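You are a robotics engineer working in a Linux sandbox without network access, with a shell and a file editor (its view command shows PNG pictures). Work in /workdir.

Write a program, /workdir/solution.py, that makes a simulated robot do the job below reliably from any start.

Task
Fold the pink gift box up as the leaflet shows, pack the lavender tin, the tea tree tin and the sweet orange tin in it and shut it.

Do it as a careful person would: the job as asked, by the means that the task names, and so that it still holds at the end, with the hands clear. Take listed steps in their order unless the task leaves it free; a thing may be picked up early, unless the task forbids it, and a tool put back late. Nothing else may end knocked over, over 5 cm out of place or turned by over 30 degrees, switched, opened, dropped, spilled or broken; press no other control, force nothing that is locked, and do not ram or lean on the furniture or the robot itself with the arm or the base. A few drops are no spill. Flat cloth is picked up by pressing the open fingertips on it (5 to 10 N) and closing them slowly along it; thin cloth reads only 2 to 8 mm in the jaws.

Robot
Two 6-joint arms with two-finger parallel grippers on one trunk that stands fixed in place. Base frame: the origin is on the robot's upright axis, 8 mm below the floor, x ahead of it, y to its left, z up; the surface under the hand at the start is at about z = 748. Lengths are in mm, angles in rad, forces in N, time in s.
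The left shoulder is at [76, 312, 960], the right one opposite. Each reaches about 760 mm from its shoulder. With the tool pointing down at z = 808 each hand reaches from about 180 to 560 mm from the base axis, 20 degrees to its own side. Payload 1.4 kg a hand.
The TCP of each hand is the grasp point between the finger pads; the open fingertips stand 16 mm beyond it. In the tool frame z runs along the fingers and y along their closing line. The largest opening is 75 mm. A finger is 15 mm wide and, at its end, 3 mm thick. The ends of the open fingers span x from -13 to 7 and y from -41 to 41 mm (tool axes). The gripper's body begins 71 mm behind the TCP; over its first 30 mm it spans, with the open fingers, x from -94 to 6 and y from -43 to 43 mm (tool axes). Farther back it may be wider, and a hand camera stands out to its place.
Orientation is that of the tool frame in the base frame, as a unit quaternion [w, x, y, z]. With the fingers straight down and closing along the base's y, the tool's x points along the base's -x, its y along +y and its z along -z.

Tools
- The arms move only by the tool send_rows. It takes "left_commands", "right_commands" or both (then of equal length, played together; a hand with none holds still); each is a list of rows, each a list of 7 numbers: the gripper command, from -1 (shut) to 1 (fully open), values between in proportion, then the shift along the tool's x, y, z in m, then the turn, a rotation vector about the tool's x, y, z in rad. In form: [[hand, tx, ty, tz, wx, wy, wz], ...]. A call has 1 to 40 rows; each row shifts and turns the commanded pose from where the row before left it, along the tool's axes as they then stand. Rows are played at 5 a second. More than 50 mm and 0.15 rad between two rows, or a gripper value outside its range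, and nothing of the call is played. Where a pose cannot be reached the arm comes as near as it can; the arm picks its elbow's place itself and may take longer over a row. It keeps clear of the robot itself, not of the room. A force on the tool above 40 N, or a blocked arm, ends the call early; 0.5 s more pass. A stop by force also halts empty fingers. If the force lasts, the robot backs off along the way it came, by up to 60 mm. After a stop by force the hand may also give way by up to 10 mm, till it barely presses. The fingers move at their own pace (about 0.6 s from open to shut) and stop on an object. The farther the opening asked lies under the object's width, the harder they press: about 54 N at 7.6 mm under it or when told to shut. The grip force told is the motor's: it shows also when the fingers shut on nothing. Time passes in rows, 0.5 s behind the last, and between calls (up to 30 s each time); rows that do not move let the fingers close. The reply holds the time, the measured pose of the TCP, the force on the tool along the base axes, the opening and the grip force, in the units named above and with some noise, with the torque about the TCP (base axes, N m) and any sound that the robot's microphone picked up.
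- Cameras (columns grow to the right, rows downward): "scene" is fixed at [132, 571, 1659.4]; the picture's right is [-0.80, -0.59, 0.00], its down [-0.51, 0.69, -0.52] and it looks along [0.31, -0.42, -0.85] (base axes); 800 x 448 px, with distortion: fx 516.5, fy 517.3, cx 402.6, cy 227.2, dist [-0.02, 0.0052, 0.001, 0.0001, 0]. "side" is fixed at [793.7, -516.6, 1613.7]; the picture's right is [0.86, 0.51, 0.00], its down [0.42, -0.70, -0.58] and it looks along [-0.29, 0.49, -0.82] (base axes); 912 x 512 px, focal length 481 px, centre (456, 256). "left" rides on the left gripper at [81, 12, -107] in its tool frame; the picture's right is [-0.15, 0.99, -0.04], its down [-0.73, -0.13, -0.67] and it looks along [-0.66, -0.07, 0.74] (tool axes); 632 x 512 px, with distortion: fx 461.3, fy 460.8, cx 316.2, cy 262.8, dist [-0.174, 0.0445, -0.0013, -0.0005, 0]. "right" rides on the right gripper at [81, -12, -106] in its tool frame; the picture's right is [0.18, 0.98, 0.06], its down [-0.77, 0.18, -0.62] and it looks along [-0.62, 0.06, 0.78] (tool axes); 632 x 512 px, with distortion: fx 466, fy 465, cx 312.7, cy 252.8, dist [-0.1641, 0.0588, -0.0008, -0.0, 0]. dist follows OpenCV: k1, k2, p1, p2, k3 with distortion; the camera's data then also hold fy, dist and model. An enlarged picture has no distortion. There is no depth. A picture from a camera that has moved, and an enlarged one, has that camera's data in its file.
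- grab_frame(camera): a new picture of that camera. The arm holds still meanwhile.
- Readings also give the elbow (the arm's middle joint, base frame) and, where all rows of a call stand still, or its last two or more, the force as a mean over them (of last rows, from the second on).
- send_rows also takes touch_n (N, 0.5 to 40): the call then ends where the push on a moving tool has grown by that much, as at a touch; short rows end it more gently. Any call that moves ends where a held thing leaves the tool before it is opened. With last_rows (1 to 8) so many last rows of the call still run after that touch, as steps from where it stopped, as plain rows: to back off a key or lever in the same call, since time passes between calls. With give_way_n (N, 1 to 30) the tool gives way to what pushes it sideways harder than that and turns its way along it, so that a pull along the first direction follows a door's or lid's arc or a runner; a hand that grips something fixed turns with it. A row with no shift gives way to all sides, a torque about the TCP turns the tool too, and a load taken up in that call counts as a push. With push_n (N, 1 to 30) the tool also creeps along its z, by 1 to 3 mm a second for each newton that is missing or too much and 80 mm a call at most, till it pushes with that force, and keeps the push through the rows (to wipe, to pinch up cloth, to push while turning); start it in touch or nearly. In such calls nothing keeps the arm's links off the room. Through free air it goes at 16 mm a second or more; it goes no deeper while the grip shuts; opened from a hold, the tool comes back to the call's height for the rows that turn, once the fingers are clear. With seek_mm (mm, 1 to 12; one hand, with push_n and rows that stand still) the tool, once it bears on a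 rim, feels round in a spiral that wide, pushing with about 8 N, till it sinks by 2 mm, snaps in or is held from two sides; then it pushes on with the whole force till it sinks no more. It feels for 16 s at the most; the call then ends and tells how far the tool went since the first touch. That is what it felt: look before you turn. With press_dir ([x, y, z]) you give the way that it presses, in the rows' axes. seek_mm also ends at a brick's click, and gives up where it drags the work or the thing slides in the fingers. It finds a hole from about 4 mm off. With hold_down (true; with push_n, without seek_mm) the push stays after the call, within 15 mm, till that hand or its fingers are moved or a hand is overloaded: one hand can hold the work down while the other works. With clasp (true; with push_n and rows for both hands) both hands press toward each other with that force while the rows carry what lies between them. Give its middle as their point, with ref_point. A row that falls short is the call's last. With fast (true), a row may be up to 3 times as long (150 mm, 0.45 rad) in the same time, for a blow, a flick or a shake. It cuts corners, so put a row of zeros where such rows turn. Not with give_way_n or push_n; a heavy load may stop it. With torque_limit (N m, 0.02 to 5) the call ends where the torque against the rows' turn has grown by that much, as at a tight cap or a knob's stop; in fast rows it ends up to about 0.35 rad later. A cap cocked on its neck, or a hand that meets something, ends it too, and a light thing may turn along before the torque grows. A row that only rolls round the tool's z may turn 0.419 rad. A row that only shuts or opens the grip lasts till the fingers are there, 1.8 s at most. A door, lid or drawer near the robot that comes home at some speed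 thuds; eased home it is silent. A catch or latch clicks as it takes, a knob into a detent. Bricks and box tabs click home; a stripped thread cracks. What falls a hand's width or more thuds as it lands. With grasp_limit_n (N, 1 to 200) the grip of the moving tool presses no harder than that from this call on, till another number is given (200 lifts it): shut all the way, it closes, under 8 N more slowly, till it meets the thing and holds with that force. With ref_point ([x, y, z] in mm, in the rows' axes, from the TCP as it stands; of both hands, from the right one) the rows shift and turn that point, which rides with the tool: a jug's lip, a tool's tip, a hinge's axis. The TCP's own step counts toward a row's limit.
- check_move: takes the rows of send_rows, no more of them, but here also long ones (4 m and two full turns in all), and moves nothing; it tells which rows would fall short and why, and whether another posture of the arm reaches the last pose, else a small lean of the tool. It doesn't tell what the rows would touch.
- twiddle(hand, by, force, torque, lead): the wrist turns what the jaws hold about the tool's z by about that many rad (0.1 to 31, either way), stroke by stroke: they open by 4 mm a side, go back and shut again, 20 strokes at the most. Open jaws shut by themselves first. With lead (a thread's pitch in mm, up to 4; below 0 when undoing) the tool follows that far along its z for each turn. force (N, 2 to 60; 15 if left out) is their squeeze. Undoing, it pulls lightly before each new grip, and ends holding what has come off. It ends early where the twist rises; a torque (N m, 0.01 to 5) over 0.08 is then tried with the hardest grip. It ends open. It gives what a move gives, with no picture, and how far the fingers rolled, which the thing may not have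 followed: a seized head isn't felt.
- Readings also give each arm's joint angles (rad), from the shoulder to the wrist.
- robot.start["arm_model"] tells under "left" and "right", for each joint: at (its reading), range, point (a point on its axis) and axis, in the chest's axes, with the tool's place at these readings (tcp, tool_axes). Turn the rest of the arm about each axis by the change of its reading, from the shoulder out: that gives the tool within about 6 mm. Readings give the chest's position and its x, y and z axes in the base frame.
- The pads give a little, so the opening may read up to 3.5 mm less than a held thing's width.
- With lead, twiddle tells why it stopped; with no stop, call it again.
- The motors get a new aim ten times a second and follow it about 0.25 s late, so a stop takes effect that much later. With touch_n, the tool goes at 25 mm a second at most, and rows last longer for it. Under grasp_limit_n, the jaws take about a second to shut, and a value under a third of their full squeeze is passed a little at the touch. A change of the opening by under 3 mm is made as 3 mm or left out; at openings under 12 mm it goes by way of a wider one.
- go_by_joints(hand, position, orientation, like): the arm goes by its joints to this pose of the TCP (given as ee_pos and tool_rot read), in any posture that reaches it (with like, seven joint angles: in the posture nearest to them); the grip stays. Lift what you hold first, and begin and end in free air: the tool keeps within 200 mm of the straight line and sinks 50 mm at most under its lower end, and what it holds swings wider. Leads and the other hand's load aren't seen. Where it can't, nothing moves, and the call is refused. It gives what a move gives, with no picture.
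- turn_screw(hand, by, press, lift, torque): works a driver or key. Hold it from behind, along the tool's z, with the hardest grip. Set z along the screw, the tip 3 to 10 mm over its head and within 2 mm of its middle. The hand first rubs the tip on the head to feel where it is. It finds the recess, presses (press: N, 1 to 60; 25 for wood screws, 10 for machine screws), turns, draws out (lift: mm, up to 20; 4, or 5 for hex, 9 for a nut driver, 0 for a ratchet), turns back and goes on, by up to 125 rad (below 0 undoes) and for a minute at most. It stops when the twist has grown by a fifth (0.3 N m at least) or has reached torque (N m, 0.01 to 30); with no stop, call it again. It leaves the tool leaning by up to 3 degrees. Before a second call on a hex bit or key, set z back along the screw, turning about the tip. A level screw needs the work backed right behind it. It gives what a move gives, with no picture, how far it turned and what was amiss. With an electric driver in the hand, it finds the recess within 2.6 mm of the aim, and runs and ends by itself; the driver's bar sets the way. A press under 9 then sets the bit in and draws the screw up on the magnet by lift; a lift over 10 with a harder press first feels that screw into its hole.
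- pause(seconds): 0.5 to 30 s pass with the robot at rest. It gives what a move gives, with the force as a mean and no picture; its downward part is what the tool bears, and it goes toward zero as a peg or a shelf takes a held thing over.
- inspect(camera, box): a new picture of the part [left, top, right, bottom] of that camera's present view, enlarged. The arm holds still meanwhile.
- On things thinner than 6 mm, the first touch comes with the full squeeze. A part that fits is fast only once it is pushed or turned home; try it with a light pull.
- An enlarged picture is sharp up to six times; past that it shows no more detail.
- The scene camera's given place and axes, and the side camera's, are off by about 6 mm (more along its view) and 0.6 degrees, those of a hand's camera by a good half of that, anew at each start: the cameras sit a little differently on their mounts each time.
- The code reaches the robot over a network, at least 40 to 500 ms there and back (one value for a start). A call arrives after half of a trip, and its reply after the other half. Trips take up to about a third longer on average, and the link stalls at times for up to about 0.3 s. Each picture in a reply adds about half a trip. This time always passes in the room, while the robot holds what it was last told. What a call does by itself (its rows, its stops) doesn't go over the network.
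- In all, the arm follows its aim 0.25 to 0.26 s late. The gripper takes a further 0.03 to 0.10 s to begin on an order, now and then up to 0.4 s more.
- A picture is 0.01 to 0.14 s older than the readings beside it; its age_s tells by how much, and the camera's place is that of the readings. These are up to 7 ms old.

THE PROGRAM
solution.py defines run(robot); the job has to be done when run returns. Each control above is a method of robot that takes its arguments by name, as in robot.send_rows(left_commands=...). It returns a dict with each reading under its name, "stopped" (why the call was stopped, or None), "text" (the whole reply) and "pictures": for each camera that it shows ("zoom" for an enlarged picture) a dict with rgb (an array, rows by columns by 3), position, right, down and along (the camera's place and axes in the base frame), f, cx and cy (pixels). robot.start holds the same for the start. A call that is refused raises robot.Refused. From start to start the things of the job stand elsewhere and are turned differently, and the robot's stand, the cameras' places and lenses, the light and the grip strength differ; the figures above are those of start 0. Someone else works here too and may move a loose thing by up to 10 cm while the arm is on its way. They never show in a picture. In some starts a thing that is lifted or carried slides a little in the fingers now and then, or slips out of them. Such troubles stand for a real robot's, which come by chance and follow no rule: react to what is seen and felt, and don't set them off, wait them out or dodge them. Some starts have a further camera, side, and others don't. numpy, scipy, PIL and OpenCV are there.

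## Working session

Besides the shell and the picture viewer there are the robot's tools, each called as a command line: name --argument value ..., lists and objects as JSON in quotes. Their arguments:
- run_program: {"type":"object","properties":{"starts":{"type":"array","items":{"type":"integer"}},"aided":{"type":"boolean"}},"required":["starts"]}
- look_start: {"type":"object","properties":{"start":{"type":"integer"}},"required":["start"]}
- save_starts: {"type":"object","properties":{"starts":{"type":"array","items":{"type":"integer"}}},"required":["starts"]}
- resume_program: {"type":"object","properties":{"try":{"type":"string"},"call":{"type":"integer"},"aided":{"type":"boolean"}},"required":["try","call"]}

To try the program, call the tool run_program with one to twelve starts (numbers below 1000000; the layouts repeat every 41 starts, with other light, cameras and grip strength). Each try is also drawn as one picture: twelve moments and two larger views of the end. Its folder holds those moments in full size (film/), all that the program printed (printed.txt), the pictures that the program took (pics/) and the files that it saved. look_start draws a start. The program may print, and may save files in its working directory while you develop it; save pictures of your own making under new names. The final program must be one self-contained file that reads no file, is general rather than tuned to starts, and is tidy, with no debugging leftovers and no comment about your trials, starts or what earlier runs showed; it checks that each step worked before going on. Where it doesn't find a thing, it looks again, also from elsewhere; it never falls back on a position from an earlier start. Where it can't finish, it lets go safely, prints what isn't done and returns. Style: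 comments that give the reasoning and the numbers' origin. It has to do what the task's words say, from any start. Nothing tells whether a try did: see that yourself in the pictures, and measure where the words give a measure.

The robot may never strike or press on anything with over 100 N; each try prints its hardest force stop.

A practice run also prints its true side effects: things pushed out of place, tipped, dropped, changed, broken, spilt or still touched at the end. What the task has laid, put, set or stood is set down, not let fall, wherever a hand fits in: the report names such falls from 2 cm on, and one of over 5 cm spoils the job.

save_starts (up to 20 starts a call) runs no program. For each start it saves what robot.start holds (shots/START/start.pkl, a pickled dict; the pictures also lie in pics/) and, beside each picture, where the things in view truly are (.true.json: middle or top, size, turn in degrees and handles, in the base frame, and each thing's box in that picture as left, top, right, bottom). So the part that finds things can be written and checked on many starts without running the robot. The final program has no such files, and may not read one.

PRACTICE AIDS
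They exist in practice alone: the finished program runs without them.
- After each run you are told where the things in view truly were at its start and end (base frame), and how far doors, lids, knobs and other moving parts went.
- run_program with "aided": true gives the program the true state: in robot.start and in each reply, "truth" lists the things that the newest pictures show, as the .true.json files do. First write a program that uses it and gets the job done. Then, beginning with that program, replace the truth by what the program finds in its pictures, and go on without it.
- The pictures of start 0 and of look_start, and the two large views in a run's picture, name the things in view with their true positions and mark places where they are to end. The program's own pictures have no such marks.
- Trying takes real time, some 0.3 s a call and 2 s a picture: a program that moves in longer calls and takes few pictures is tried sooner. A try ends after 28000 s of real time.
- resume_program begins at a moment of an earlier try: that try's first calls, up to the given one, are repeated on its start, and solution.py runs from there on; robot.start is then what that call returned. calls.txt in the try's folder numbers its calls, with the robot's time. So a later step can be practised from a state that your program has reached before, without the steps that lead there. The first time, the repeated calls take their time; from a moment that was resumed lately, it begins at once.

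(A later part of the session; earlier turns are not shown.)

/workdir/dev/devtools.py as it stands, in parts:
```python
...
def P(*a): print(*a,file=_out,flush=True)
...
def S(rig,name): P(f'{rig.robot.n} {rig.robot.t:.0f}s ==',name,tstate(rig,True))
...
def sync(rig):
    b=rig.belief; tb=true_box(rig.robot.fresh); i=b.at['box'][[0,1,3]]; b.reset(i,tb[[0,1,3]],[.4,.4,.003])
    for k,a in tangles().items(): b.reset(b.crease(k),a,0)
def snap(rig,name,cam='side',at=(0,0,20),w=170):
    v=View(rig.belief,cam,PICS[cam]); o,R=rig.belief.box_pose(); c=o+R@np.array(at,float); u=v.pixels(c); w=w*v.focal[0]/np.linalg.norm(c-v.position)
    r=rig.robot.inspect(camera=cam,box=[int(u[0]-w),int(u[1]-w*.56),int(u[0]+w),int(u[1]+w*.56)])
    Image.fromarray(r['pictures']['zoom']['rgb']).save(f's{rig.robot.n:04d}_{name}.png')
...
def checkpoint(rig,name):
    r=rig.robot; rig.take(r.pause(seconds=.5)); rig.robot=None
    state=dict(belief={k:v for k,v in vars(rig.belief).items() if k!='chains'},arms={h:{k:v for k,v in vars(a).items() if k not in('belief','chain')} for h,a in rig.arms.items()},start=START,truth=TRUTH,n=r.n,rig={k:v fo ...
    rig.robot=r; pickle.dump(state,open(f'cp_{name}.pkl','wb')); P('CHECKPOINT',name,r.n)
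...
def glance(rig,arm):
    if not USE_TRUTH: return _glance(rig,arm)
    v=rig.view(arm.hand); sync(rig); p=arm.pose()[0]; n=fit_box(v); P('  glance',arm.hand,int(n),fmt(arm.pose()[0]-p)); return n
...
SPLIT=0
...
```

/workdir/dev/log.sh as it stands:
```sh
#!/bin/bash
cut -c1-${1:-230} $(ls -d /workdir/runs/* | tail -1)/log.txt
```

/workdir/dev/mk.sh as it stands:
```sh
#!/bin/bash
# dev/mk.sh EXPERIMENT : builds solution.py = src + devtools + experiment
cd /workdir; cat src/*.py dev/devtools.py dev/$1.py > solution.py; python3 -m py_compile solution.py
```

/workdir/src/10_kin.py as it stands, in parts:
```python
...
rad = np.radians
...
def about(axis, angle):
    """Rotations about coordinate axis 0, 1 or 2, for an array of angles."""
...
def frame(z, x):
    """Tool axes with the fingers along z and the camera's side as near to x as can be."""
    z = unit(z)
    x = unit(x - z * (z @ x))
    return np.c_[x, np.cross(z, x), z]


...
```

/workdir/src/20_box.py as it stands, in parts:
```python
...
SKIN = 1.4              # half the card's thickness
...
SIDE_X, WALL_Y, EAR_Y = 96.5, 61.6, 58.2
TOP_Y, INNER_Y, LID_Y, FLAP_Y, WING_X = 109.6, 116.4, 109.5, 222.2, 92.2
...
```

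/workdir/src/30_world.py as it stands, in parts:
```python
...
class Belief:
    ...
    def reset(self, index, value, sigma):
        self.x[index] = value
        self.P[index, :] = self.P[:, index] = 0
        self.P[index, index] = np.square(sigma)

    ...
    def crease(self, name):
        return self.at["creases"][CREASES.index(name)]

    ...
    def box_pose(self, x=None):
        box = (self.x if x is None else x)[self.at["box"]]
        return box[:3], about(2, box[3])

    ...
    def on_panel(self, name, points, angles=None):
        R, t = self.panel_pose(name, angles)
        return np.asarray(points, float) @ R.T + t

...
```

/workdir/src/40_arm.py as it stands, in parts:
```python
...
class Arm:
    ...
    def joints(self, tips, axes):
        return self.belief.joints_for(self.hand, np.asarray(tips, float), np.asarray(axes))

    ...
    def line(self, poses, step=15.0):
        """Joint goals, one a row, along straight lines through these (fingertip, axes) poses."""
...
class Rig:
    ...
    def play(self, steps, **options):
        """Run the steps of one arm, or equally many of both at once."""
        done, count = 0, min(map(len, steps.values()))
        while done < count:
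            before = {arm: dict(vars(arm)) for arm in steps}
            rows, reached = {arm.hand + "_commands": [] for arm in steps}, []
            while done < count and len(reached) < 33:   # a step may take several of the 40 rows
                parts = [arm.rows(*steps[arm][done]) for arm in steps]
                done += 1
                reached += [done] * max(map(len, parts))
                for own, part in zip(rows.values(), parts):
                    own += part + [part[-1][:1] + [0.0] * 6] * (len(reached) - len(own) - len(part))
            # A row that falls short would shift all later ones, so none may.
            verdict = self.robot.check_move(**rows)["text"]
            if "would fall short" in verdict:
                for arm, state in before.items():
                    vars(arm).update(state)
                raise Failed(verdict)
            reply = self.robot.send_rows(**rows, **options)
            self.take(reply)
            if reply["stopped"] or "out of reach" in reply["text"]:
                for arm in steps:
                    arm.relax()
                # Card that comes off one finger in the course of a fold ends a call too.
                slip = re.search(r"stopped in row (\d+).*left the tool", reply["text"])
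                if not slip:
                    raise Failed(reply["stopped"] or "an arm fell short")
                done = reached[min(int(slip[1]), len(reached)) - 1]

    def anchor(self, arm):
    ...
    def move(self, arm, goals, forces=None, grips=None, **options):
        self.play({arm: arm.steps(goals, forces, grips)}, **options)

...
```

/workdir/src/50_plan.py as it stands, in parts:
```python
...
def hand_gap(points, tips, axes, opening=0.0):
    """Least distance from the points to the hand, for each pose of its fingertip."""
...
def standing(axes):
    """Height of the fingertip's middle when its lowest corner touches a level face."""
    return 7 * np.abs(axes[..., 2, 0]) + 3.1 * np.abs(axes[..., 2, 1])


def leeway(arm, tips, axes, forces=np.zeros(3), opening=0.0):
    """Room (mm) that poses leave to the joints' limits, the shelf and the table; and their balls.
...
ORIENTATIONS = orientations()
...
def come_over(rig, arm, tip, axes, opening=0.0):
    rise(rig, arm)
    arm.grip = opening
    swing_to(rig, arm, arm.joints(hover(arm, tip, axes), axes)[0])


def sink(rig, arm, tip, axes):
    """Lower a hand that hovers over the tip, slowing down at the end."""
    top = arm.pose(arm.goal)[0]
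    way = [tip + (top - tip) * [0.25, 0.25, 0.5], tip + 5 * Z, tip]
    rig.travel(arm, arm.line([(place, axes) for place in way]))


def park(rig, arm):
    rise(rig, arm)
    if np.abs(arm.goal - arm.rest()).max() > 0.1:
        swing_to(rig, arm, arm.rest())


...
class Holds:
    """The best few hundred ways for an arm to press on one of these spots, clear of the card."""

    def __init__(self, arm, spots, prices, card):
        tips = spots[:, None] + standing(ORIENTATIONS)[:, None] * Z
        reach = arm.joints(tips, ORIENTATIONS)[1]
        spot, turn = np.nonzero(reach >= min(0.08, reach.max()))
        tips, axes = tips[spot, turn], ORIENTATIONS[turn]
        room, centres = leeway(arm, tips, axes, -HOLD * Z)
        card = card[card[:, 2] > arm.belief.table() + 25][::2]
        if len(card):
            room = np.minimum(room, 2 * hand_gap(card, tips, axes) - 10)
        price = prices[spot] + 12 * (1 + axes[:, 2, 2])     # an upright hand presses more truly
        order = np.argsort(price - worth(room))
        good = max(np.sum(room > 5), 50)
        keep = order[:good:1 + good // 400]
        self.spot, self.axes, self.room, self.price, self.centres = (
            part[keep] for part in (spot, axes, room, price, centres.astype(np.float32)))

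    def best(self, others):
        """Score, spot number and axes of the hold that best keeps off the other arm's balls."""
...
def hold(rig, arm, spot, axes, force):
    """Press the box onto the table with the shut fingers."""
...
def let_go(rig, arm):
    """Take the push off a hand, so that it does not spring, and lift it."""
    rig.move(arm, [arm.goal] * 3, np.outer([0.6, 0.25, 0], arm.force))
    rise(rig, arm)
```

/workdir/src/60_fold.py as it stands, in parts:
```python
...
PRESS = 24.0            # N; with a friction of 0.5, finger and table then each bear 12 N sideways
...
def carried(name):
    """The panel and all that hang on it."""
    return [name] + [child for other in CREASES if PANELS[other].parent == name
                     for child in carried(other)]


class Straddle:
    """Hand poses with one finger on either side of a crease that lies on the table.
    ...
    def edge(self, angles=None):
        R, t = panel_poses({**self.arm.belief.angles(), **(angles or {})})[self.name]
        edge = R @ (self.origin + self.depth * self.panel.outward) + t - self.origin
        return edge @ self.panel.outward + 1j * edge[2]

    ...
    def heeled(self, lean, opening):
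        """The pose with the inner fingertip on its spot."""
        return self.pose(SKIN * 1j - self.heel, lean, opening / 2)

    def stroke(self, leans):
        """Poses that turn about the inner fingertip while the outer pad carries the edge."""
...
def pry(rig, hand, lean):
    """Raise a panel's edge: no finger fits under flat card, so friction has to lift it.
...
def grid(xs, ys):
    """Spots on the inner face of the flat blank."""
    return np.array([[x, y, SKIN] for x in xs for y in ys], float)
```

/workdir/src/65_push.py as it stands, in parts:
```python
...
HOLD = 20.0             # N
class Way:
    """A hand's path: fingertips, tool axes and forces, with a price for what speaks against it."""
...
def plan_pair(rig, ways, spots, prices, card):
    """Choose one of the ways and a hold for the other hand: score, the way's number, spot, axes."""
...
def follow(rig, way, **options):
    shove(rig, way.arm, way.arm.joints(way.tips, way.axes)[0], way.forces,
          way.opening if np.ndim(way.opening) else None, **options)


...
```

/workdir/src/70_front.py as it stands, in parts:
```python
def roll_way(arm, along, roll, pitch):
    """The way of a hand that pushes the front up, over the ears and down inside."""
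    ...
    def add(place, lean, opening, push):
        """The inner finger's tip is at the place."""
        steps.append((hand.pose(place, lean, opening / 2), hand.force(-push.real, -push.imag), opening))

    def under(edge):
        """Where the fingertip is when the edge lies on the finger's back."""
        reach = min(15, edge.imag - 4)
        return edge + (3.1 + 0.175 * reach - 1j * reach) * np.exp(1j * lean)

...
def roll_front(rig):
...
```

```bash
cd /workdir && cat dev/devtools.py dev/off.py dev/e15.py dev/e16.py dev/show.py dev/ed.py
```

```text
# ---- dev only ----
import pickle, time, traceback, sys
from PIL import Image
np.set_printoptions(precision=1,suppress=True,linewidth=220)
_out=open('log.txt','w')
def P(*a): print(*a,file=_out,flush=True)
TRUTH={}; VIEWS=[]; MOVES=[]; USE_TRUTH=True; QUIET={'swing_to','rise','sink','park','land','hold','let_go','shut'}
SHORT={'right side':'side+','left side':'side-','right front ear':'front ear+','left front ear':'front ear-','right back ear':'back ear+','left back ear':'back ear-','front wall':'front','wall top':'top','inner wall':'inner','back wall':'back','lid':'lid','lid flap':'flap','right lid wing':'wing+','left lid wing':'wing-'}
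class Spy:
    def __init__(s,robot):
        s._r=robot; s.start=robot.start; s.Refused=robot.Refused; s.n=0; s.t=0; s.fresh=set(); s.note(robot.start)
    def note(s,r):
        if 'truth' in r: s.fresh=set()
        for t in r.get('truth',[]):
            k=SHORT.get(t['name'][14:],t['name']); TRUTH[k]=t; s.fresh.add(k)
        s.t=r.get('time_s',s.t); s.last=r
    def __getattr__(s,k):
        def f(**kw):
            s.n+=1; r=getattr(s._r,k)(**kw); s.note(r)
            if k in('send_rows','go_by_joints','pause'):
                ex=[l for l in r['text'].split('\n') if not l.startswith(('left_','right_','chest','time','right joints','left joints','stops so far'))]
                if ex: P('   !!',s.n,ex)
            return r
        return f
def true_box(fresh=None):
    b=TRUTH['pink gift box']; c=np.array(b['centre'],float); yaw=rad(b['yaw'])
    ks=[k for k in CREASES if k in TRUTH and (fresh is None or k in fresh) and k in('side+','side-','front','back','lid','flap','inner','top')]
    if len(ks)>2 and not b.get('tilt'):
        ps=panel_poses(tangles()); A=np.array([np.zeros(3)]+[ps[k][0]@PANELS[k].pivot+ps[k][1] for k in ks])@[1,1j,0]; B=np.array([c]+[TRUTH[k]['pivot'] for k in ks])@[1,1j,0]
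        y=np.angle(np.sum((B-B.mean())*np.conj(A-A.mean()))); yaw+=np.clip(wrap(y-yaw),-.009,.009); m=B.mean()-A.mean()*np.exp(1j*yaw); c[:2]+=np.clip([m.real-c[0],m.imag-c[1]],-.5,.5)
    return np.r_[c,yaw]
def tangles(): return {k:rad(TRUTH[k]['now']) for k in CREASES if k in TRUTH}
def short(k): return k.replace('front ear','fe').replace('back ear','be').replace('side','s').replace('wing','w')
_last={}
def tstate(rig,full=False):
    if 'pink gift box' not in TRUTH: return ''
    b=TRUTH['pink gift box']; fr=rig.robot.fresh
    now={'box':f"{[int(v) for v in b['centre']]},{b['yaw']%360:.0f},t{b.get('tilt')}",**{short(k):f"{TRUTH[k]['now']+0:.0f}".replace('-0','0') for k in CREASES if k in TRUTH}}
    out=' '.join(f'{k}={v}' for k,v in now.items() if (v!='0' if full else _last.get(k,'0')!=v)); _last.update(now); return out
def inbox(rig,p):
    o,R=rig.belief.box_pose(); return (p-o)@R
def S(rig,name): P(f'{rig.robot.n} {rig.robot.t:.0f}s ==',name,tstate(rig,True))
def fmt(v): return ','.join(f'{a:.0f}' if abs(a)>9.9 else f'{a:.1f}' for a in v)
_play=Rig.play
def play(rig,moves,**kw):
    f=sys._getframe(1)
    while f.f_code.co_name in('move','shove','travel'): f=f.f_back
    try: _play(rig,moves,**kw)
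    finally:
        MOVES.extend((f.f_code.co_name,a.hand,a.goal,a.q,a.heading,a.force,a.command) for a in moves)
        a=list(moves)[0]; ts=tstate(rig); B=rig.belief.box_pose()[1]
        if ts or f.f_code.co_name not in QUIET: P(rig.robot.n,f.f_code.co_name.replace('experiment',''),a.hand[0],fmt(inbox(rig,a.pose()[0])),'err',fmt((a.pose()[0]-a.pose(a.goal)[0])@B),'F',fmt(a.force@B),*(['open',a.opening,rig.robot.last.get(a.hand+'_grasp_force')] if 1<a.opening<74 else []),ts)
Rig.play=play
_view=Rig.view
def view(rig,camera):
    v=_view(rig,camera); d=dict(vars(v)); d.pop('belief'); d.pop('smooth')
    VIEWS.append(dict(view=d,n=rig.robot.n,x=rig.belief.x.copy(),P=rig.belief.P.copy(),truth=dict(TRUTH),fresh=set(rig.robot.fresh),q={h:a.q for h,a in rig.arms.items()},opening={h:a.opening for h,a in rig.arms.items()},tbox=true_box(rig.robot.fresh) if 'pink gift box' in TRUTH else None))
    return v
Rig.view=view
def sync(rig):
    b=rig.belief; tb=true_box(rig.robot.fresh); i=b.at['box'][[0,1,3]]; b.reset(i,tb[[0,1,3]],[.4,.4,.003])
    for k,a in tangles().items(): b.reset(b.crease(k),a,0)
def snap(rig,name,cam='side',at=(0,0,20),w=170):
    v=View(rig.belief,cam,PICS[cam]); o,R=rig.belief.box_pose(); c=o+R@np.array(at,float); u=v.pixels(c); w=w*v.focal[0]/np.linalg.norm(c-v.position)
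    r=rig.robot.inspect(camera=cam,box=[int(u[0]-w),int(u[1]-w*.56),int(u[0]+w),int(u[1]+w*.56)])
    Image.fromarray(r['pictures']['zoom']['rgb']).save(f's{rig.robot.n:04d}_{name}.png')
def draw(view,name):
    I=view.rgb.copy()
    for u,w in zip(*getattr(view,'matched',([],[]))): cv2.circle(I,(int(u[0]),int(u[1])),1,(0,255,0) if w>.4 else (0,0,255),-1)
    Image.fromarray(I).save(name+'.png')
def tipsnap(rig,arm,name,w=60):
    pos,ax=arm.mount; pic=PICS[arm.hand]; c=(TIP-pos)@ax; u=c[:2]/c[2]*pic['f']+[pic['cx'],pic['cy']]
    r=rig.robot.inspect(camera=arm.hand,box=[int(u[0]-w),int(u[1]-w*.8),int(u[0]+w),int(u[1]+w*.8)])
    Image.fromarray(r['pictures']['zoom']['rgb']).save(f't{rig.robot.n:04d}_{name}.png')
def checkpoint(rig,name):
    r=rig.robot; rig.take(r.pause(seconds=.5)); rig.robot=None
    state=dict(belief={k:v for k,v in vars(rig.belief).items() if k!='chains'},arms={h:{k:v for k,v in vars(a).items() if k not in('belief','chain')} for h,a in rig.arms.items()},start=START,truth=TRUTH,n=r.n,rig={k:v for k,v in vars(rig).items() if k not in('robot','belief','arms','left','right')})
    rig.robot=r; pickle.dump(state,open(f'cp_{name}.pkl','wb')); P('CHECKPOINT',name,r.n)
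RESUME=None
def run(robot):
    global PICS,START
    spy=Spy(robot)
    if RESUME:
        st=pickle.load(open(RESUME,'rb')); spy.start=st['start']; TRUTH.update({**st['truth'],**TRUTH}); spy.n=st['n']
    START=spy.start; PICS=START['pictures']; rig=Rig(spy)
    if RESUME:
        vars(rig.belief).update(st['belief']); vars(rig).update(st['rig'])
        for h,a in rig.arms.items(): vars(a).update(st['arms'][h])
    try: experiment(rig)
    except Exception: P(traceback.format_exc()[-900:])
    S(rig,'end'); pickle.dump((START,VIEWS),open('views.pkl','wb')); pickle.dump(MOVES,open('moves.pkl','wb'))
def calibrate(rig):
    b=rig.belief; b.reset(b.at['box'],true_box(),[.4,.4,.4,.003])
    for arm in(rig.left,rig.right):
        rig.anchor(arm); fit_fingers(View(b,arm.hand,PICS[arm.hand],arm),arm.opening)
    park(rig,rig.left)
    for arm in(rig.right,rig.left):
        o,R=b.box_pose()
        for at,tilt,aside,roll,h in(((0,60),.2,0,0,170),((0,0),.4,.4,1.3,120),((0,0),.9,0,0,130),((0,0),.4,-.4,-1.3,120)):
            c=o+R@np.r_[at,0]; u=unit((c-arm.chain.base)*[1,1,0])
            for extra in np.arange(0,.8,.1):
                Rm=rot(u*aside)@frame(-Z*np.cos(tilt+extra)+u*np.sin(tilt+extra),-u)@about(2,roll); d=Rm@[-.3,0,.95]
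                d[2]=min(d[2],-.6); tip=c+d*h/d[2]
                if leeway(arm,tip,Rm)[0]>10: break
            else: P('skip'); continue
            try: swing_to(rig,arm,arm.joints(tip,Rm)[0])
            except Failed as e: P(e); continue
            v=rig.view(arm.hand); P(arm.hand,int(fit_box(v)),len(v.matched[1]))
        P(np.degrees(b.x[b.at[arm.hand,'joints']]),b.x[b.at[arm.hand,'stand']]*[1,1,1,57,57,57],b.x[b.at[arm.hand,'camera']][:3])
        arm.grip=0; park(rig,arm)
_glance=glance
def glance(rig,arm):
    if not USE_TRUTH: return _glance(rig,arm)
    v=rig.view(arm.hand); sync(rig); p=arm.pose()[0]; n=fit_box(v); P('  glance',arm.hand,int(n),fmt(arm.pose()[0]-p)); return n
_plan_pair=plan_pair
def plan_pair(rig,ways,*a):
    t=time.time(); sc,*r=_plan_pair(rig,ways,*a); w=ways[r[0]]; B=rig.belief.box_pose()[1]
    P(f'PLAN {sc:.0f} {w.arm.hand} #{r[0]} room {w.room()[0].min():.0f} price {w.price:.0f} z',fmt(w.axes[-1][:,2]@B),'x',fmt(w.axes[-1][:,0]@B),'hold',fmt(r[1]),'z',fmt(r[2][:,2]@B),f'{time.time()-t:.1f}s'); return sc,*r
SPLIT=0
_follow=follow
def follow(rig,way,**kw):
    if not SPLIT: return _follow(rig,way,**kw)
    import copy
    for i in range(0,len(way.tips),SPLIT):
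        w=copy.copy(way); w.tips,w.axes,w.forces=(a[i:i+SPLIT] for a in(way.tips,way.axes,way.forces))
        if np.ndim(way.opening): w.opening=way.opening[i:i+SPLIT]
        _follow(rig,w,**kw)
import sys,glob; sys.path.insert(0,'/workdir/dev')
import util,pickle,time
from PIL import Image
exec(''.join(open(f).read() for f in sorted(glob.glob('/workdir/src/*.py'))))
np.set_printoptions(precision=2,suppress=True,linewidth=200)
class Fake:
    Refused=Exception
    def __init__(s,n): s.start=util.start(n)
def offrig(n,box=True):
    rig=Rig(Fake(n))
    if box:
        t=util.truth(n)['pink gift box']; rig.belief.reset(rig.belief.at['box'],np.r_[t['centre'],rad(t['yaw'])],[.4,.4,.4,.006])
    return rig
def cprig(path):
    st=pickle.load(open(path,'rb')); f=Fake(0); f.start=st['start']; rig=Rig(f)
    vars(rig.belief).update(st['belief']); vars(rig).update(st['rig'])
    for h,a in rig.arms.items(): vars(a).update(st['arms'][h])
    return rig
RESUME='/workdir/runs/033_start3/cp_cal.pkl'
def experiment(rig):
    b=rig.belief; arm=rig.right
    QUIET.add('land')
    for name,along,roll in(('side+',0,-1),('side-',-20,1)):
        h=Straddle(arm,name,along,roll)
        for k in range(5):
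            come_over(rig,arm,*h.stroke([])[0],75); glance(rig,arm); S(rig,name)
            if b.angles()[name]>rad(84) or k==4: break
            pry(rig,h,rad(40))
    checkpoint(rig,'sides')
    for name in('front ear+','front ear-','back ear+','back ear-'):
        fold_ear(rig,name); S(rig,name); sync(rig)
    park(rig,rig.left); park(rig,arm); snap(rig,'end'); checkpoint(rig,'ears')
RESUME='/workdir/runs/043_start3/cp_sides.pkl'
def experiment(rig):
    global SPLIT
    b=rig.belief; arm=rig.right
    QUIET.add('land'); SPLIT=19
    for name in('front ear+','front ear-','back ear+','back ear-'):
        fold_ear(rig,name); S(rig,name); sync(rig); SPLIT=19
    park(rig,rig.left); park(rig,arm); snap(rig,'end'); checkpoint(rig,'ears')
import sys,glob
from PIL import Image,ImageDraw
# show.py PATTERN [cols] [width] [rundir] : contact sheet -> pics/w.png
d=sys.argv[4] if len(sys.argv)>4 else sorted(glob.glob('/workdir/runs/*'))[-1]
fs=[f for p in sys.argv[1].split(',') for f in sorted(glob.glob(d+'/'+p))];c=int(sys.argv[2]) if len(sys.argv)>2 else 3;w=int(sys.argv[3]) if len(sys.argv)>3 else 500
ims=[Image.open(f).convert('RGB') for f in fs];ims=[i.resize((w,int(w*i.height/i.width)),Image.LANCZOS) for i in ims];h=max(i.height for i in ims)
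W=Image.new('RGB',(c*w,h*((len(ims)+c-1)//c)))
for k,(f,i) in enumerate(zip(fs,ims)):
    ImageDraw.Draw(i).text((4,2),f.split('/')[-1],fill=(255,255,0));W.paste(i,(k%c*w,k//c*h))
W.save('/workdir/pics/w.png')
def sub(f,a,b):
    f='/workdir/'+f; s=open(f).read(); assert s.count(a)==1,(s.count(a),a); open(f,'w').write(s.replace(a,b,1))
def between(f,a,b,new):
    f='/workdir/'+f; s=open(f).read(); i=s.index(a); j=s.index(b,i+1) if b else len(s); open(f,'w').write(s[:i]+new+s[j:])
```

```bash
cd /workdir && dev/log.sh 200 | tail -75; ls runs/054_start3 runs/054_start3/film | head -60
```

```text
[np.float64(-109.50677406641162), np.float64(-90.2360392559321), np.float64(-104.3899272601626), np.float64(-92.84822610776504), np.float64(-106.98202019051), np.float64(-95.47840270980134), np.float6
342 swing_to r -22,-127,115 err -2.4,3.6,1.7 F 0.0,0.0,0.0 box=[373, -164, 751],173,t0 s+=83 s-=81 fe+=83 fe-=87 be+=88 be-=86
  glance right 89 0.2,-0.1,0.1
343 390s == inner box=[373, -164, 751],173,t0 s+=83 s-=81 fe+=83 fe-=87 be+=88 be-=86
351 pry r -24,-129,2.4 err 0.0,0.1,1.5 F 0.0,0.0,-24 
353 pry r -23,-129,1.4 err 0.8,-2.3,0.5 F -0.0,6.5,-24 open 70.7 10.0 box=[374, -162, 751],173,t0 fe-=86
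355 pry r -26,-103,14 err -1.9,12,-8.2 F -0.0,6.5,-22 open 29.6 0.1 box=[377, -168, 751],175,t0 top=4 s-=88 fe-=143 be+=87
357 pry r -25,-125,8.1 err 0.4,3.8,-1.3 F 0.0,0.0,0.0 box=[373, -168, 751],175,t0 s-=64 fe-=90
  glance right 87 0.0,-0.0,0.1
362 408s == inner box=[373, -168, 751],175,t0 top=4 s+=83 s-=64 fe+=83 fe-=90 be+=87 be-=86
366 land r -23,-130,0.3 err -3.0,-0.1,0.2 F 0.0,0.0,-2.5 fe-=89
370 pry r -23,-130,2.2 err -0.1,0.1,1.8 F 0.0,0.0,-24 
372 pry r -22,-128,1.0 err 1.0,-0.6,0.5 F -0.0,6.5,-24 open 69.9 11.5 
374 pry r -26,-122,21 err -2.6,-5.8,0.0 F -0.0,6.5,-22 open 47.9 11.2 box=[374, -179, 751],175,t0 top=25 inner=23 s-=68 fe+=82 fe-=120
376 pry r -23,-138,8.5 err 2.9,2.7,-2.3 F 0.0,0.0,0.0 box=[373, -179, 751],174,t0 top=8 inner=6 s-=64 fe-=89
  glance right 82 0.0,-0.1,0.0
381 427s == inner box=[373, -179, 751],174,t0 top=8 inner=6 s+=83 s-=64 fe+=82 fe-=89 be+=87 be-=86
CHECKPOINT inner 382
PLAN 15 left #15 room 26 price 9 z -0.5,0.0,-0.9 x 0.9,-0.0,-0.5 hold 0.0,22,1.4 z -0.2,-0.5,-0.8 0.1s
  glance right 116 -0.0,-0.0,-0.1
  glance left 67 0.1,0.0,0.3
400 follow l -16,-167,2.9 err -1.8,-3.5,3.2 F 0.0,0.0,0.0 
402 follow l -15,-163,2.6 err -1.3,-1.9,3.0 F 0.0,6.0,0.0 
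404 follow l -15,-159,14 err -1.4,-4.4,1.4 F -0.0,5.9,1.2 top=15 inner=13
406 follow l -16,-147,36 err -1.6,-0.8,4.4 F -0.0,4.4,0.9 front=7 top=24 inner=20
408 follow l -16,-133,52 err -2.0,0.5,4.0 F 0.0,3.7,0.7 front=16 top=28 inner=22
410 follow l -16,-118,66 err -2.0,0.4,4.0 F -0.0,3.2,0.7 front=28 top=29
412 follow l -16,-94,82 err -2.2,7.7,9.5 F 0.0,3.0,0.6 front=53 top=24 inner=18
414 follow l -17,-75,86 err -2.6,7.4,7.6 F 0.0,3.0,0.2 front=68 top=22 inner=16 s+=82 fe+=85
416 follow l -17,-55,88 err -3.0,6.6,6.2 F 0.0,3.0,-0.4 front=82 top=21 inner=15 s+=81 fe+=88
418 follow l -17,-37,83 err -2.6,4.5,3.4 F 0.0,2.9,-1.0 front=92 top=23 inner=16 s-=65 fe+=105 fe-=102
420 follow l -17,-26,75 err -3.2,9.2,4.4 F 0.0,4.8,-5.7 front=94 top=34 inner=22 s-=69 fe+=124 fe-=111
422 follow l -18,-20,66 err -3.8,7.5,6.5 F 0.0,2.6,-7.0 top=50 inner=23 s+=80 s-=77 fe+=122 fe-=117
424 follow l -19,-19,61 err -4.8,5.9,15 F 0.0,0.0,-7.5 top=56 s-=80 fe+=119 fe-=119
426 follow l -19,-19,60 err -4.7,3.6,14 F 0.0,0.0,-8.0 inner=24
428 follow l -19,-19,60 err -5.3,4.4,14 F 0.0,0.0,-8.0 s+=81 s-=81
430 follow l -17,-30,60 err -3.4,6.7,14 F 0.0,0.0,-8.0 open 25.8 0.1 inner=26 fe+=120
432 follow l -17,-41,60 err -3.5,7.1,13 F 0.0,0.0,-8.0 open 49.8 0.1 top=57 s+=82 s-=82 fe-=120
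434 follow l -18,-37,56 err -3.6,10,26 F 0.0,1.0,-8.5 open 40.7 0.1 top=56 inner=29
436 follow l -18,-35,55 err -4.4,15,37 F 0.0,1.0,-5.8 open 25.8 2.3 front=93 top=60 inner=25 s+=83 s-=83 fe+=119
438 follow l -19,-35,55 err -4.9,18,40 F 0.0,1.0,-4.5 open 20.5 2.3 box=[374, -179, 751],174,t0 top=61 inner=24 fe+=118 fe-=118
440 shut l -21,-34,55 err -7.0,19,40 F 0.0,1.0,-4.5 front=92 top=63 inner=22 s+=84 fe+=116 fe-=117
442 roll_front l -21,-36,54 err -6.9,17,39 F 0.0,0.0,0.0 s-=84
444 roll_front l -22,-25,56 err -7.5,28,41 F 0.0,0.0,0.0 open 35.7 0.1 front=85 top=68 inner=23 fe+=104 fe-=108
446 rise l -16,-53,112 err -2.5,-0.1,-1.8 F 0.0,0.0,0.0 open 36.1 0.1 front=53 top=36 inner=12 s+=83 s-=81 fe+=83 fe-=89
452 480s == front box=[374, -179, 751],174,t0 front=53 top=36 inner=12 s+=83 s-=81 fe+=83 fe-=89 be+=87 be-=86
CHECKPOINT front 456
456 484s == end box=[374, -179, 751],174,t0 front=53 top=36 inner=12 s+=83 s-=81 fe+=83 fe-=89 be+=87 be-=86
runs/054_start3:
calls.txt
cp_front.pkl
cp_inner.pkl
film
film.png
log.txt
moves.pkl
pics
printed.txt
s0455_end.png
solution.py
views.pkl

runs/054_start3/film:
00_208s.png
01_219s.png
02_243s.png
03_256s.png
04_284s.png
05_302s.png
06_343s.png
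07_366s.png
08_407s.png
09_431s.png
10_480s.png
11_484s.png
```

```bash
cd /workdir
cat > /tmp/ed.py <<'E'
import sys; sys.path.insert(0,'/workdir/dev')
from ed import *
between('src/70_front.py','    for angle in np.linspace(np.angle(edge), rad(100), 17)[1:]:','    poses, forces, openings = zip(*steps)','''    for angle in np.linspace(np.angle(edge), rad(100), 17)[1:]:
        out = np.exp(1j * angle)
        add(under(np.interp(angle, [np.angle(edge), 1], [abs(edge), min(abs(edge), 96)]) * out), lean,
            np.interp(angle, [1, 1.7], [0, 60]), (2.5j - np.clip(3 / np.tan(angle + 0.2), 1, 6)) * out)
    # A wall pushed past upright levers the ears inward, under the inner wall. So the finger
    # pulls towards the crease as far as its friction allows, and the outer one backs the wall.
    upright = rad(88)
    for angle in rad(np.arange(130, 251, 7.5)):
        out, fold = np.exp(1j * angle), angle - upright
        place = (wall * np.exp(1j * upright) + top * np.exp(1j * min(angle - 0.4, np.pi))
                 + (inner - 14 - 1j * SKIN) * out)
        behind = np.interp(angle, rad([170, 205]), [14, 3]) + 30j - place
        back = np.clip(np.angle(behind), lean, 0)
        pull = min((np.cos(fold) + 0.08) / np.sin(fold), 0.4)
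        add(place, back, max(behind.real / np.cos(back), 60 * (angle < 3)),
            7.5 * (1j - pull) * out if fold < 1.7 else -9j * np.sin(fold) ** 0.5)
''')
E
python3 /tmp/ed.py
cat > dev/e18.py <<'E'
RESUME='/workdir/runs/053_start3/cp_ears.pkl'
def experiment(rig):
    global SPLIT
    b=rig.belief; arm=rig.right; SPLIT=2; QUIET.add('land')
    hs=[Straddle(a,'inner',x,r) for a in rig.arms.values() for x in(-20,-10,0,10,20) for r in(1,-1)]
    card=b.card(carried('side+')+carried('side-'))
    def room(h):
        ps=h.stroke([0,.35,.7]); t,a=map(np.array,zip(*ps))
        return leeway(h.arm,t,a,-PRESS*Z,75)[0].min(), min(hand_gap(card,*h.heeled(.7,o),o) for o in (20,75))
    sc=np.array([room(h) for h in hs]); P(sc.T); h=hs[np.argmax(sc.min(1))]; arm=h.arm
    for k in range(4):
        come_over(rig,arm,*h.stroke([])[0],75); glance(rig,arm); S(rig,'inner')
        if h.edge().imag>10 or k==3: break
        pry(rig,h,rad(40))
    checkpoint(rig,'inner')
    roll_front(rig); S(rig,'front'); sync(rig)
    park(rig,rig.left); park(rig,rig.right); snap(rig,'end'); checkpoint(rig,'front')
E
dev/mk.sh e18
```

```text
(no output)
```

resume_program --try "053_start3" --call 340 --aided true

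```text
start 3: the program ran to its end; ended at 467 s after 95 calls; force stops 0; side effects: none; picture: runs/055_start3/film.png
truly, at the start (base frame, mm): pink gift box middle [377.0, -166.0, 751.0], turned 171.0 degrees; lavender tin middle [368.0, 188.0, 763.0], turned 4.0 degrees; pink gift box inside top [376.0, -168.0, 752.0], turned 171.0 degrees; tea tree tin middle [371.0, 263.0, 763.0], turned -170.0 degrees; sweet orange tin middle [359.0, 119.0, 763.0], turned 153.0 degrees; tin tray middle [370.0, 193.0, 755.0], turned -16.0 degrees; pink gift box right side middle [258.0, -147.0, 751.0], turned to 0.0 degrees (shut 90.0, open 0.0); pink gift box right front ear middle [272.0, -61.0, 751.0], turned to -0.0 degrees (shut 90.0, open 0.0); pink gift box front wall middle [390.0, -81.0, 751.0], turned to -0.0 degrees (shut 90.0, open 0.0); pink gift box wall top middle [395.0, -54.0, 751.0], turned to -0.0 degrees (shut 90.0, open 0.0); pink gift box inner wall middle [399.0, -28.0, 751.0], turned to -0.0 degrees (shut 90.0, open 0.0); pink gift box right back ear middle [244.0, -231.0, 751.0], turned to 0.0 degrees (shut 90.0, open 0.0); pink gift box back wall middle [363.0, -251.0, 751.0], turned to -0.0 degrees (shut 90.0, open 0.0); pink gift box left side middle [496.0, -185.0, 751.0], turned to 0.0 degrees (shut 90.0, open 0.0); pink gift box left front ear middle [510.0, -99.0, 751.0], turned to -0.0 degrees (shut 90.0, open 0.0); pink gift box right lid wing middle [241.0, -315.0, 751.0], turned to 0.0 degrees (shut 90.0, open 0.0)
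truly, at the end (base frame, mm): pink gift box middle [370.0, -174.0, 751.0], turned 174.0 degrees; lavender tin middle [368.0, 188.0, 763.0], turned 4.0 degrees; pink gift box inside top [370.0, -175.0, 753.0], turned 174.0 degrees; tea tree tin middle [371.0, 263.0, 763.0], turned -170.0 degrees; sweet orange tin middle [359.0, 119.0, 763.0], turned 153.0 degrees; pink gift box lid flap middle [344.0, -415.0, 751.0], turned to 0.0 degrees (shut 90.0, open 0.0); pink gift box lid middle [352.0, -339.0, 751.0], turned to 0.0 degrees (shut 90.0, open 0.0); pink gift box right lid wing middle [243.0, -330.0, 751.0], turned to 0.1 degrees (shut 90.0, open 0.0); pink gift box right back ear middle [292.0, -225.0, 778.0], turned to 87.1 degrees (shut 90.0, open 0.0); pink gift box back wall middle [361.0, -259.0, 751.0], turned to -0.0 degrees (shut 90.0, open 0.0); pink gift box left lid wing middle [461.0, -353.0, 751.0], turned to 0.0 degrees (shut 90.0, open 0.0); pink gift box left back ear middle [437.0, -241.0, 779.0], turned to 85.9 degrees (shut 90.0, open 0.0); pink gift box right side middle [271.0, -163.0, 775.0], turned to 83.4 degrees (shut 90.0, open 0.0); tin tray middle [370.0, 193.0, 755.0], turned -16.0 degrees; pink gift box left side middle [469.0, -184.0, 775.0], turned to 81.4 degrees (shut 90.0, open 0.0); pink gift box inner wall middle [378.0, -100.0, 809.0], turned to 68.4 degrees (shut 90.0, open 0.0)
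truly, parts that move: pink gift box right side turns from 90 (shut) to 0 (open) degrees: 0 at the start, 0 to 87.5 on the way, 83.4 at the end; pink gift box right front ear turns from 90 (shut) to 0 (open) degrees: -0 at the start, -0 to 99.2 on the way, 82.9 at the end; pink gift box front wall turns from 90 (shut) to 0 (open) degrees: -0 at the start, -0.3 to 91.6 on the way, 51.5 at the end; pink gift box wall top turns from 90 (shut) to 0 (open) degrees: -0 at the start, -0 to 55.5 on the way, 25.1 at the end; pink gift box inner wall turns from 90 (shut) to 0 (open) degrees: -0 at the start, -0 to 124 on the way, 68.4 at the end; pink gift box right back ear turns from 90 (shut) to 0 (open) degrees: 0 at the start, 0 to 87.6 on the way, 87.1 at the end; pink gift box back wall turns from 90 (shut) to 0 (open) degrees: -0 at the start, -0.2 to 0.1 on the way, -0 at the end; pink gift box left side turns from 90 (shut) to 0 (open) degrees: 0 at the start, 0 to 87.5 on the way, 81.4 at the end
```

```bash
cd /workdir && dev/log.sh 200
```

```text
[[-109.5  -90.2 -105.8  -91.5 -104.4  -92.8 -105.7  -94.2 -107.   -95.5 -110.    22.5 -105.3   22.4 -100.4   22.4  -95.3   22.4  -90.    22.4]
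 [  10.4   -6.8    8.7   -4.4    3.1    1.2   -1.9    7.4   -8.7   10.4   10.4   -6.8    8.7   -4.4    3.1    1.2   -1.9    7.4   -8.7   10.4]]
342 swing_to r 15,-129,115 err -4.6,1.5,1.2 F 0.0,0.0,0.0 box=[373, -164, 751],173,t0 s+=83 s-=81 fe+=83 fe-=87 be+=88 be-=86
  glance right 98 0.1,-0.2,0.1
343 390s == inner box=[373, -164, 751],173,t0 s+=83 s-=81 fe+=83 fe-=87 be+=88 be-=86
351 pry r 16,-129,2.0 err -0.9,0.5,1.4 F 0.0,0.0,-24 
353 pry r 17,-129,1.6 err 0.4,-2.0,0.9 F -0.0,6.5,-24 open 71.1 12.5 box=[374, -162, 751],173,t0 fe-=86
355 pry r 18,-120,23 err 0.5,-4.5,1.6 F -0.0,6.5,-22 open 55.9 7.5 box=[374, -166, 751],173,t0 top=27 inner=27 fe-=85 be+=87
357 pry r 18,-130,9.5 err 0.5,5.0,-0.9 F 0.0,0.0,0.0 box=[373, -169, 751],173,t0 top=9 inner=8 fe-=82
  glance right 98 0.0,-0.1,0.1
362 408s == inner box=[373, -169, 751],173,t0 top=9 inner=8 s+=83 s-=81 fe+=83 fe-=82 be+=87 be-=86
CHECKPOINT inner 363
PLAN 32 left #37 room 32 price 3 z 0.0,0.0,-1.0 x 1.0,-0.0,0.0 hold 0.0,22,1.4 z -0.2,-0.6,-0.8 0.2s
  glance right 111 0.1,-0.2,-0.1
  glance left 110 0.4,-0.1,0.3
379 sink l 55,-173,4.2 err -0.3,0.0,1.3 F 0.0,0.0,0.0 box=[374, -169, 751],173,t0
381 follow l 55,-167,3.6 err 0.5,-1.2,0.7 F 0.0,0.0,0.0 
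383 follow l 55,-164,5.3 err -0.5,-0.3,2.4 F -0.0,6.0,0.0 inner=9
385 follow l 54,-156,23 err -1.0,-0.3,4.1 F 0.0,5.4,0.7 front=2 top=18 inner=17
387 follow l 54,-144,40 err -1.2,1.1,3.7 F -0.0,4.0,0.4 front=8 top=24 inner=22
389 follow l 54,-134,52 err -1.1,-1.5,0.9 F -0.0,3.3,0.4 front=14 top=28 inner=24
391 follow l 54,-119,65 err -1.0,-2.2,2.1 F 0.0,2.8,0.4 front=26 top=29
393 follow l 54,-107,73 err -1.2,-1.9,4.1 F 0.0,2.7,0.1 open 12.9 0.0 front=42 top=28 inner=23
395 follow l 53,-95,76 err -1.6,0.6,4.5 F -0.0,2.7,-0.4 open 29.6 0.2 front=57
397 follow l 55,-85,72 err 0.1,-1.1,1.9 F 0.0,2.5,-0.9 open 47.1 0.0 front=73 top=24 inner=19 s+=82 s-=80 fe+=86 fe-=86
399 follow l 55,-69,68 err -0.5,2.0,2.4 F -0.0,2.3,-1.4 open 59.7 0.0 front=88 top=22 inner=18 fe+=90 fe-=90
401 follow l 55,-64,59 err -0.5,-1.9,-7.5 F -0.0,2.9,-7.6 open 59.7 0.4 front=91 top=29 inner=23 fe+=97 fe-=95
403 follow l 55,-59,52 err -0.4,-3.5,-5.9 F 0.0,0.8,-8.0 open 60.0 1.0 front=92 top=39 inner=28 s+=81 fe+=99 fe-=97
405 follow l 55,-57,48 err -0.0,-6.3,-0.2 F 0.0,-0.3,-7.8 open 60.0 1.7 top=38 inner=37
407 follow l 55,-54,43 err -0.1,-7.4,3.0 F 0.0,-0.3,-7.5 open 54.3 1.2 front=91 top=43 inner=48 s+=82 s-=82 fe+=96 fe-=96
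409 follow l 55,-48,37 err -0.0,-3.4,2.7 F 0.0,0.0,-8.7 open 45.6 0.7 top=38 inner=76 s+=83 s-=83 fe+=94 fe-=94
411 follow l 55,-43,31 err -0.5,2.7,1.4 F 0.0,0.0,-8.2 open 38.8 1.0 top=35 inner=90 s+=84 s-=84 fe+=93 fe-=93
   !! 413 ['stopped in row 2 (left hand): the held thing left the tool; the commanded pose is now the measured one']
413 follow l 53,-46,26 err 0.0,0.0,-0.0 F 0.0,0.0,0.0 open 33.1 1.9 box=[373, -170, 751],173,t0 front=88 inner=104 s+=85 s-=85 fe+=89 fe-=89
   !! 415 ['stopped in row 2 (left hand): the held thing left the tool; the commanded pose is now the measured one']
415 follow l 54,-50,24 err 1.0,0.8,-0.0 F 0.0,0.0,0.0 open 24.3 6.6 front=89 top=39 inner=112 s+=86 s-=86 fe+=90 fe-=90
   !! 417 ['stopped in row 1 (left hand): the held thing left the tool; the commanded pose is now the measured one']
417 follow l 54,-50,21 err 1.0,0.8,-0.0 F 0.0,0.0,0.0 open 22.0 3.5 box=[373, -171, 751],173,t0 top=41 inner=114 s+=87 s-=87
419 shut l 54,-52,20 err 0.8,-1.3,-0.7 F 0.0,0.0,0.0 open 12.5 18.8 box=[372, -173, 751],173,t0 front=90 top=46 inner=124
421 roll_front l 54,-53,20 err 1.2,-2.4,-1.0 F 0.0,0.0,0.0 open 8.7 29.6 box=[372, -174, 751],173,t0 front=91 top=55 inner=123 s+=88 s-=88
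423 roll_front l 54,-49,20 err 1.0,1.2,-0.9 F 0.0,0.0,0.0 open 35.7 0.8 box=[372, -170, 751],172,t0 front=87 top=39 inner=105 s+=87 s-=87 fe+=89 fe-=89
425 rise l 64,-63,109 err 1.7,-0.7,-4.8 F 0.0,0.0,0.0 open 35.7 0.0 box=[370, -174, 751],174,t0 front=52 top=25 inner=68 s+=83 s-=81 fe+=83 fe-=87
431 463s == front box=[370, -174, 751],174,t0 front=52 top=25 inner=68 s+=83 s-=81 fe+=83 fe-=87 be+=87 be-=86
CHECKPOINT front 435
435 467s == end box=[370, -174, 751],174,t0 front=52 top=25 inner=68 s+=83 s-=81 fe+=83 fe-=87 be+=87 be-=86
```

```bash
cd /workdir
python3 - <<'E'
import pickle,numpy as np
np.set_printoptions(precision=0,suppress=True,linewidth=200)
M=pickle.load(open('runs/055_start3/moves.pkl','rb'))
for m in M[-22:]:
    if m[1]=='right': print(m[0],(m[3]-m[2])*1000,(m[6]-m[3])*1000,m[5])
E
sed -n 411,420p runs/055_start3/calls.txt | cut -c1-260
```

```text
follow [-1.  8.  6. -1. 10. -3.] [  2.  77.  50.  76. 233. -53.] [ -0.  -0. -20.]
follow [-1.  8.  6. -1. 10. -3.] [  2.  77.  50.  76. 233. -53.] [ -0.  -0. -20.]
follow [-2.  7.  5. -1. 10. -3.] [  3.  77.  51.  75. 230. -52.] [ -0.  -0. -20.]
follow [-2.  8.  4.  1. 10. -3.] [  3.  77.  51.  73. 230. -52.] [ -0.  -0. -20.]
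follow [0. 0. 0. 0. 0. 0.] [0. 0. 0. 0. 0. 0.] [0. 0. 0.]
follow [0. 0. 0. 0. 0. 0.] [0. 0. 0. 0. 0. 0.] [0. 0. 0.]
follow [0. 0. 0. 0. 0. 0.] [0. 0. 0. 0. 0. 0.] [0. 0. 0.]
roll_front [-0.  0.  4. -7. -1. -0.] [ 2.  6.  9.  1. -1.  3.] [0. 0. 0.]
let_go [-1. -0.  4. -7. -8. -0.] [2. 7. 9. 1. 6. 3.] [0. 0. 0.]
rise [ 2. -9. 10. -2. -7.  3.] [ -1. -12. -15.  13.   5.  -1.] [0. 0. 0.]
swing_to [ 3. -7.  4.  2.  8.  7.] [ -7. -12. -12.   9.   5. -11.] [0. 0. 0.]
411 443.6 s send_rows
412 443.6 s check_move
413 446.0 s send_rows
414 446.1 s check_move
415 447.5 s send_rows
416 447.6 s check_move
417 449.1 s send_rows
418 449.1 s check_move
419 449.9 s send_rows
420 449.9 s check_move
```

```bash
cd /workdir
cat > /tmp/ed.py <<'E'
import sys; sys.path.insert(0,'/workdir/dev')
from ed import *
sub('src/40_arm.py','''                done = reached[min(int(slip[1]), len(reached)) - 1]
''','''                done = min(reached[min(int(slip[1]), len(reached)) - 1], count - 1)
                slips += 1
''')
sub('src/40_arm.py','if not slip:','if not slip or slips > 10:')
sub('src/40_arm.py','done, count = 0, min(','done, slips, count = 0, 0, min(')
sub('src/50_plan.py','''    def __init__(self, arm, spots, prices, card):
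        tips = spots[:, None] + standing(ORIENTATIONS)[:, None] * Z
        reach = arm.joints(tips, ORIENTATIONS)[1]
        spot, turn = np.nonzero(reach >= min(0.08, reach.max()))
        tips, axes = tips[spot, turn], ORIENTATIONS[turn]
''','''    def __init__(self, arm, spots, prices, card, turns=ORIENTATIONS):
        tips = spots[:, None] + standing(turns)[:, None] * Z
        reach = arm.joints(tips, turns)[1]
        spot, turn = np.nonzero(reach >= min(0.08, reach.max()))
        tips, axes = tips[spot, turn], turns[turn]
''')
between('src/70_front.py','    for angle in rad(np.arange(130, 251, 7.5)):',None,'''    for angle in rad(np.arange(130, 214, 7.5)):
        out, fold = np.exp(1j * angle), angle - upright
        place = (wall * np.exp(1j * upright) + top * np.exp(1j * min(angle - 0.4, np.pi))
                 + (inner - 14 - 1j * SKIN) * out)
        behind = np.interp(angle, rad([170, 213]), [14, 4]) + 30j - place
        back = np.clip(np.angle(behind), lean, 0)
        pull = min((np.cos(fold) + 0.08) / np.sin(fold), 0.4)
        add(place, back, max(behind.real / np.cos(back), 60 * (angle < 3)),
            7.5 * (1j - pull) * out if fold < 1.7 else -8j)
    for share in np.linspace(0, 1, 7)[1:]:
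        opening = behind.real + share * (top + 2 * SKIN - behind.real)
        add(SKIN - opening + 1j * (place.imag + share * (14 - place.imag)), 0.0, opening, (3 * share - 8) * 1j)
    poses, forces, openings = zip(*steps)
    return Way(arm, poses, forces, 15 * abs(pitch) + 0.03 * abs(along), np.array(openings))


def ridge_spots():
    """Places on top of the finished front wall."""
    return np.array([[x, -EAR_Y + 1.5, TOP_Y - WALL_Y + 4] for x in (-80, -60, -30, 0, 30, 60, 80)])


def ridge_holds(arm):
    """Ways to press on the front wall's top, with the fingertips' long side across it."""
    turn = arm.belief.box_pose()[1]
    turns = np.array([turn @ about(1, lean) @ about(0, pitch) @ about(2, roll) @ frame(-Z, Y)
                      for lean in rad(np.arange(-30, 31, 10)) for pitch in rad([-16, -8, 0, 8, 16])
                      for roll in rad([-40, -20, 0, 20, 40, 140, 160, 180, 200, 220])])
    spots = ridge_spots()
    return Holds(arm, arm.belief.on_panel("floor", spots), 0.03 * np.abs(spots[:, 0]), np.zeros((0, 3)), turns)


def roll_front(rig):
    belief = rig.belief
    choices = list(itertools.product(rig.arms.values(), (-72, -55, -20, 20, 55, 72), (1, -1),
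                                     rad([-30, -15, 0, 15, 30])))
    choices = [choice for choice in choices if roll_way(*choice).room()[0].min() > -5]
    ways = [roll_way(*choice) for choice in choices]
    ridge = {arm: ridge_holds(rig.other(arm)) for arm in rig.arms.values()}
    presses = [ridge[way.arm].best(way.room()[1][-1:]) for way in ways]
    for way, press in zip(ways, presses):
        way.price -= press[0]
    card = np.r_[belief.card(), belief.card(["inner"], dict(front=np.pi / 2, top=np.pi / 2, inner=0))]
    spots = grid((-55, -28, 0, 28, 55), (8, 22))
    score, number, spot, axes = plan_pair(rig, ways, spots, 0.02 * np.abs(spots[:, 0]), card)
    arm = ways[number].arm
    other = rig.other(arm)
    park(rig, arm)
    hold(rig, other, spot, axes, HOLD)
    come_over(rig, arm, ways[number].tips[0], ways[number].axes[0])
    glance(rig, arm)
    way = roll_way(*choices[number])
    sink(rig, arm, way.tips[0], way.axes[0])
    follow(rig, way, grasp_limit_n=200)
    rig.move(arm, [arm.goal] * 3, -2 * Z, 0.0, grasp_limit_n=14)
    for name in carried("front"):
        belief.reset(belief.crease(name), np.pi / 2, rad(2))
    let_go(rig, other)
    _, spot, axes = presses[number]
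    P(presses[number])  # DEV
    come_over(rig, other, belief.on_panel("floor", ridge_spots()[spot]), axes)
    glance(rig, other)
    tip = belief.on_panel("floor", ridge_spots()[spot])
    sink(rig, other, tip + 6 * Z, axes)
    for force in (5, 10, 15, 20, 25):
        rig.move(other, other.line([(tip, axes)]), -force * Z)
    rig.move(arm, [arm.goal], np.zeros(3), 36.0)
    let_go(rig, other)
    park(rig, other)
    park(rig, arm)
''')
E
python3 /tmp/ed.py
cat > dev/e19.py <<'E'
RESUME='/workdir/runs/055_start3/cp_inner.pkl'
def experiment(rig):
    global SPLIT
    b=rig.belief; SPLIT=0; QUIET.add('land')
    roll_front(rig); S(rig,'front'); sync(rig)
    park(rig,rig.left); park(rig,rig.right); snap(rig,'end'); checkpoint(rig,'front')
E
dev/mk.sh e19
```

```text
(no output)
```

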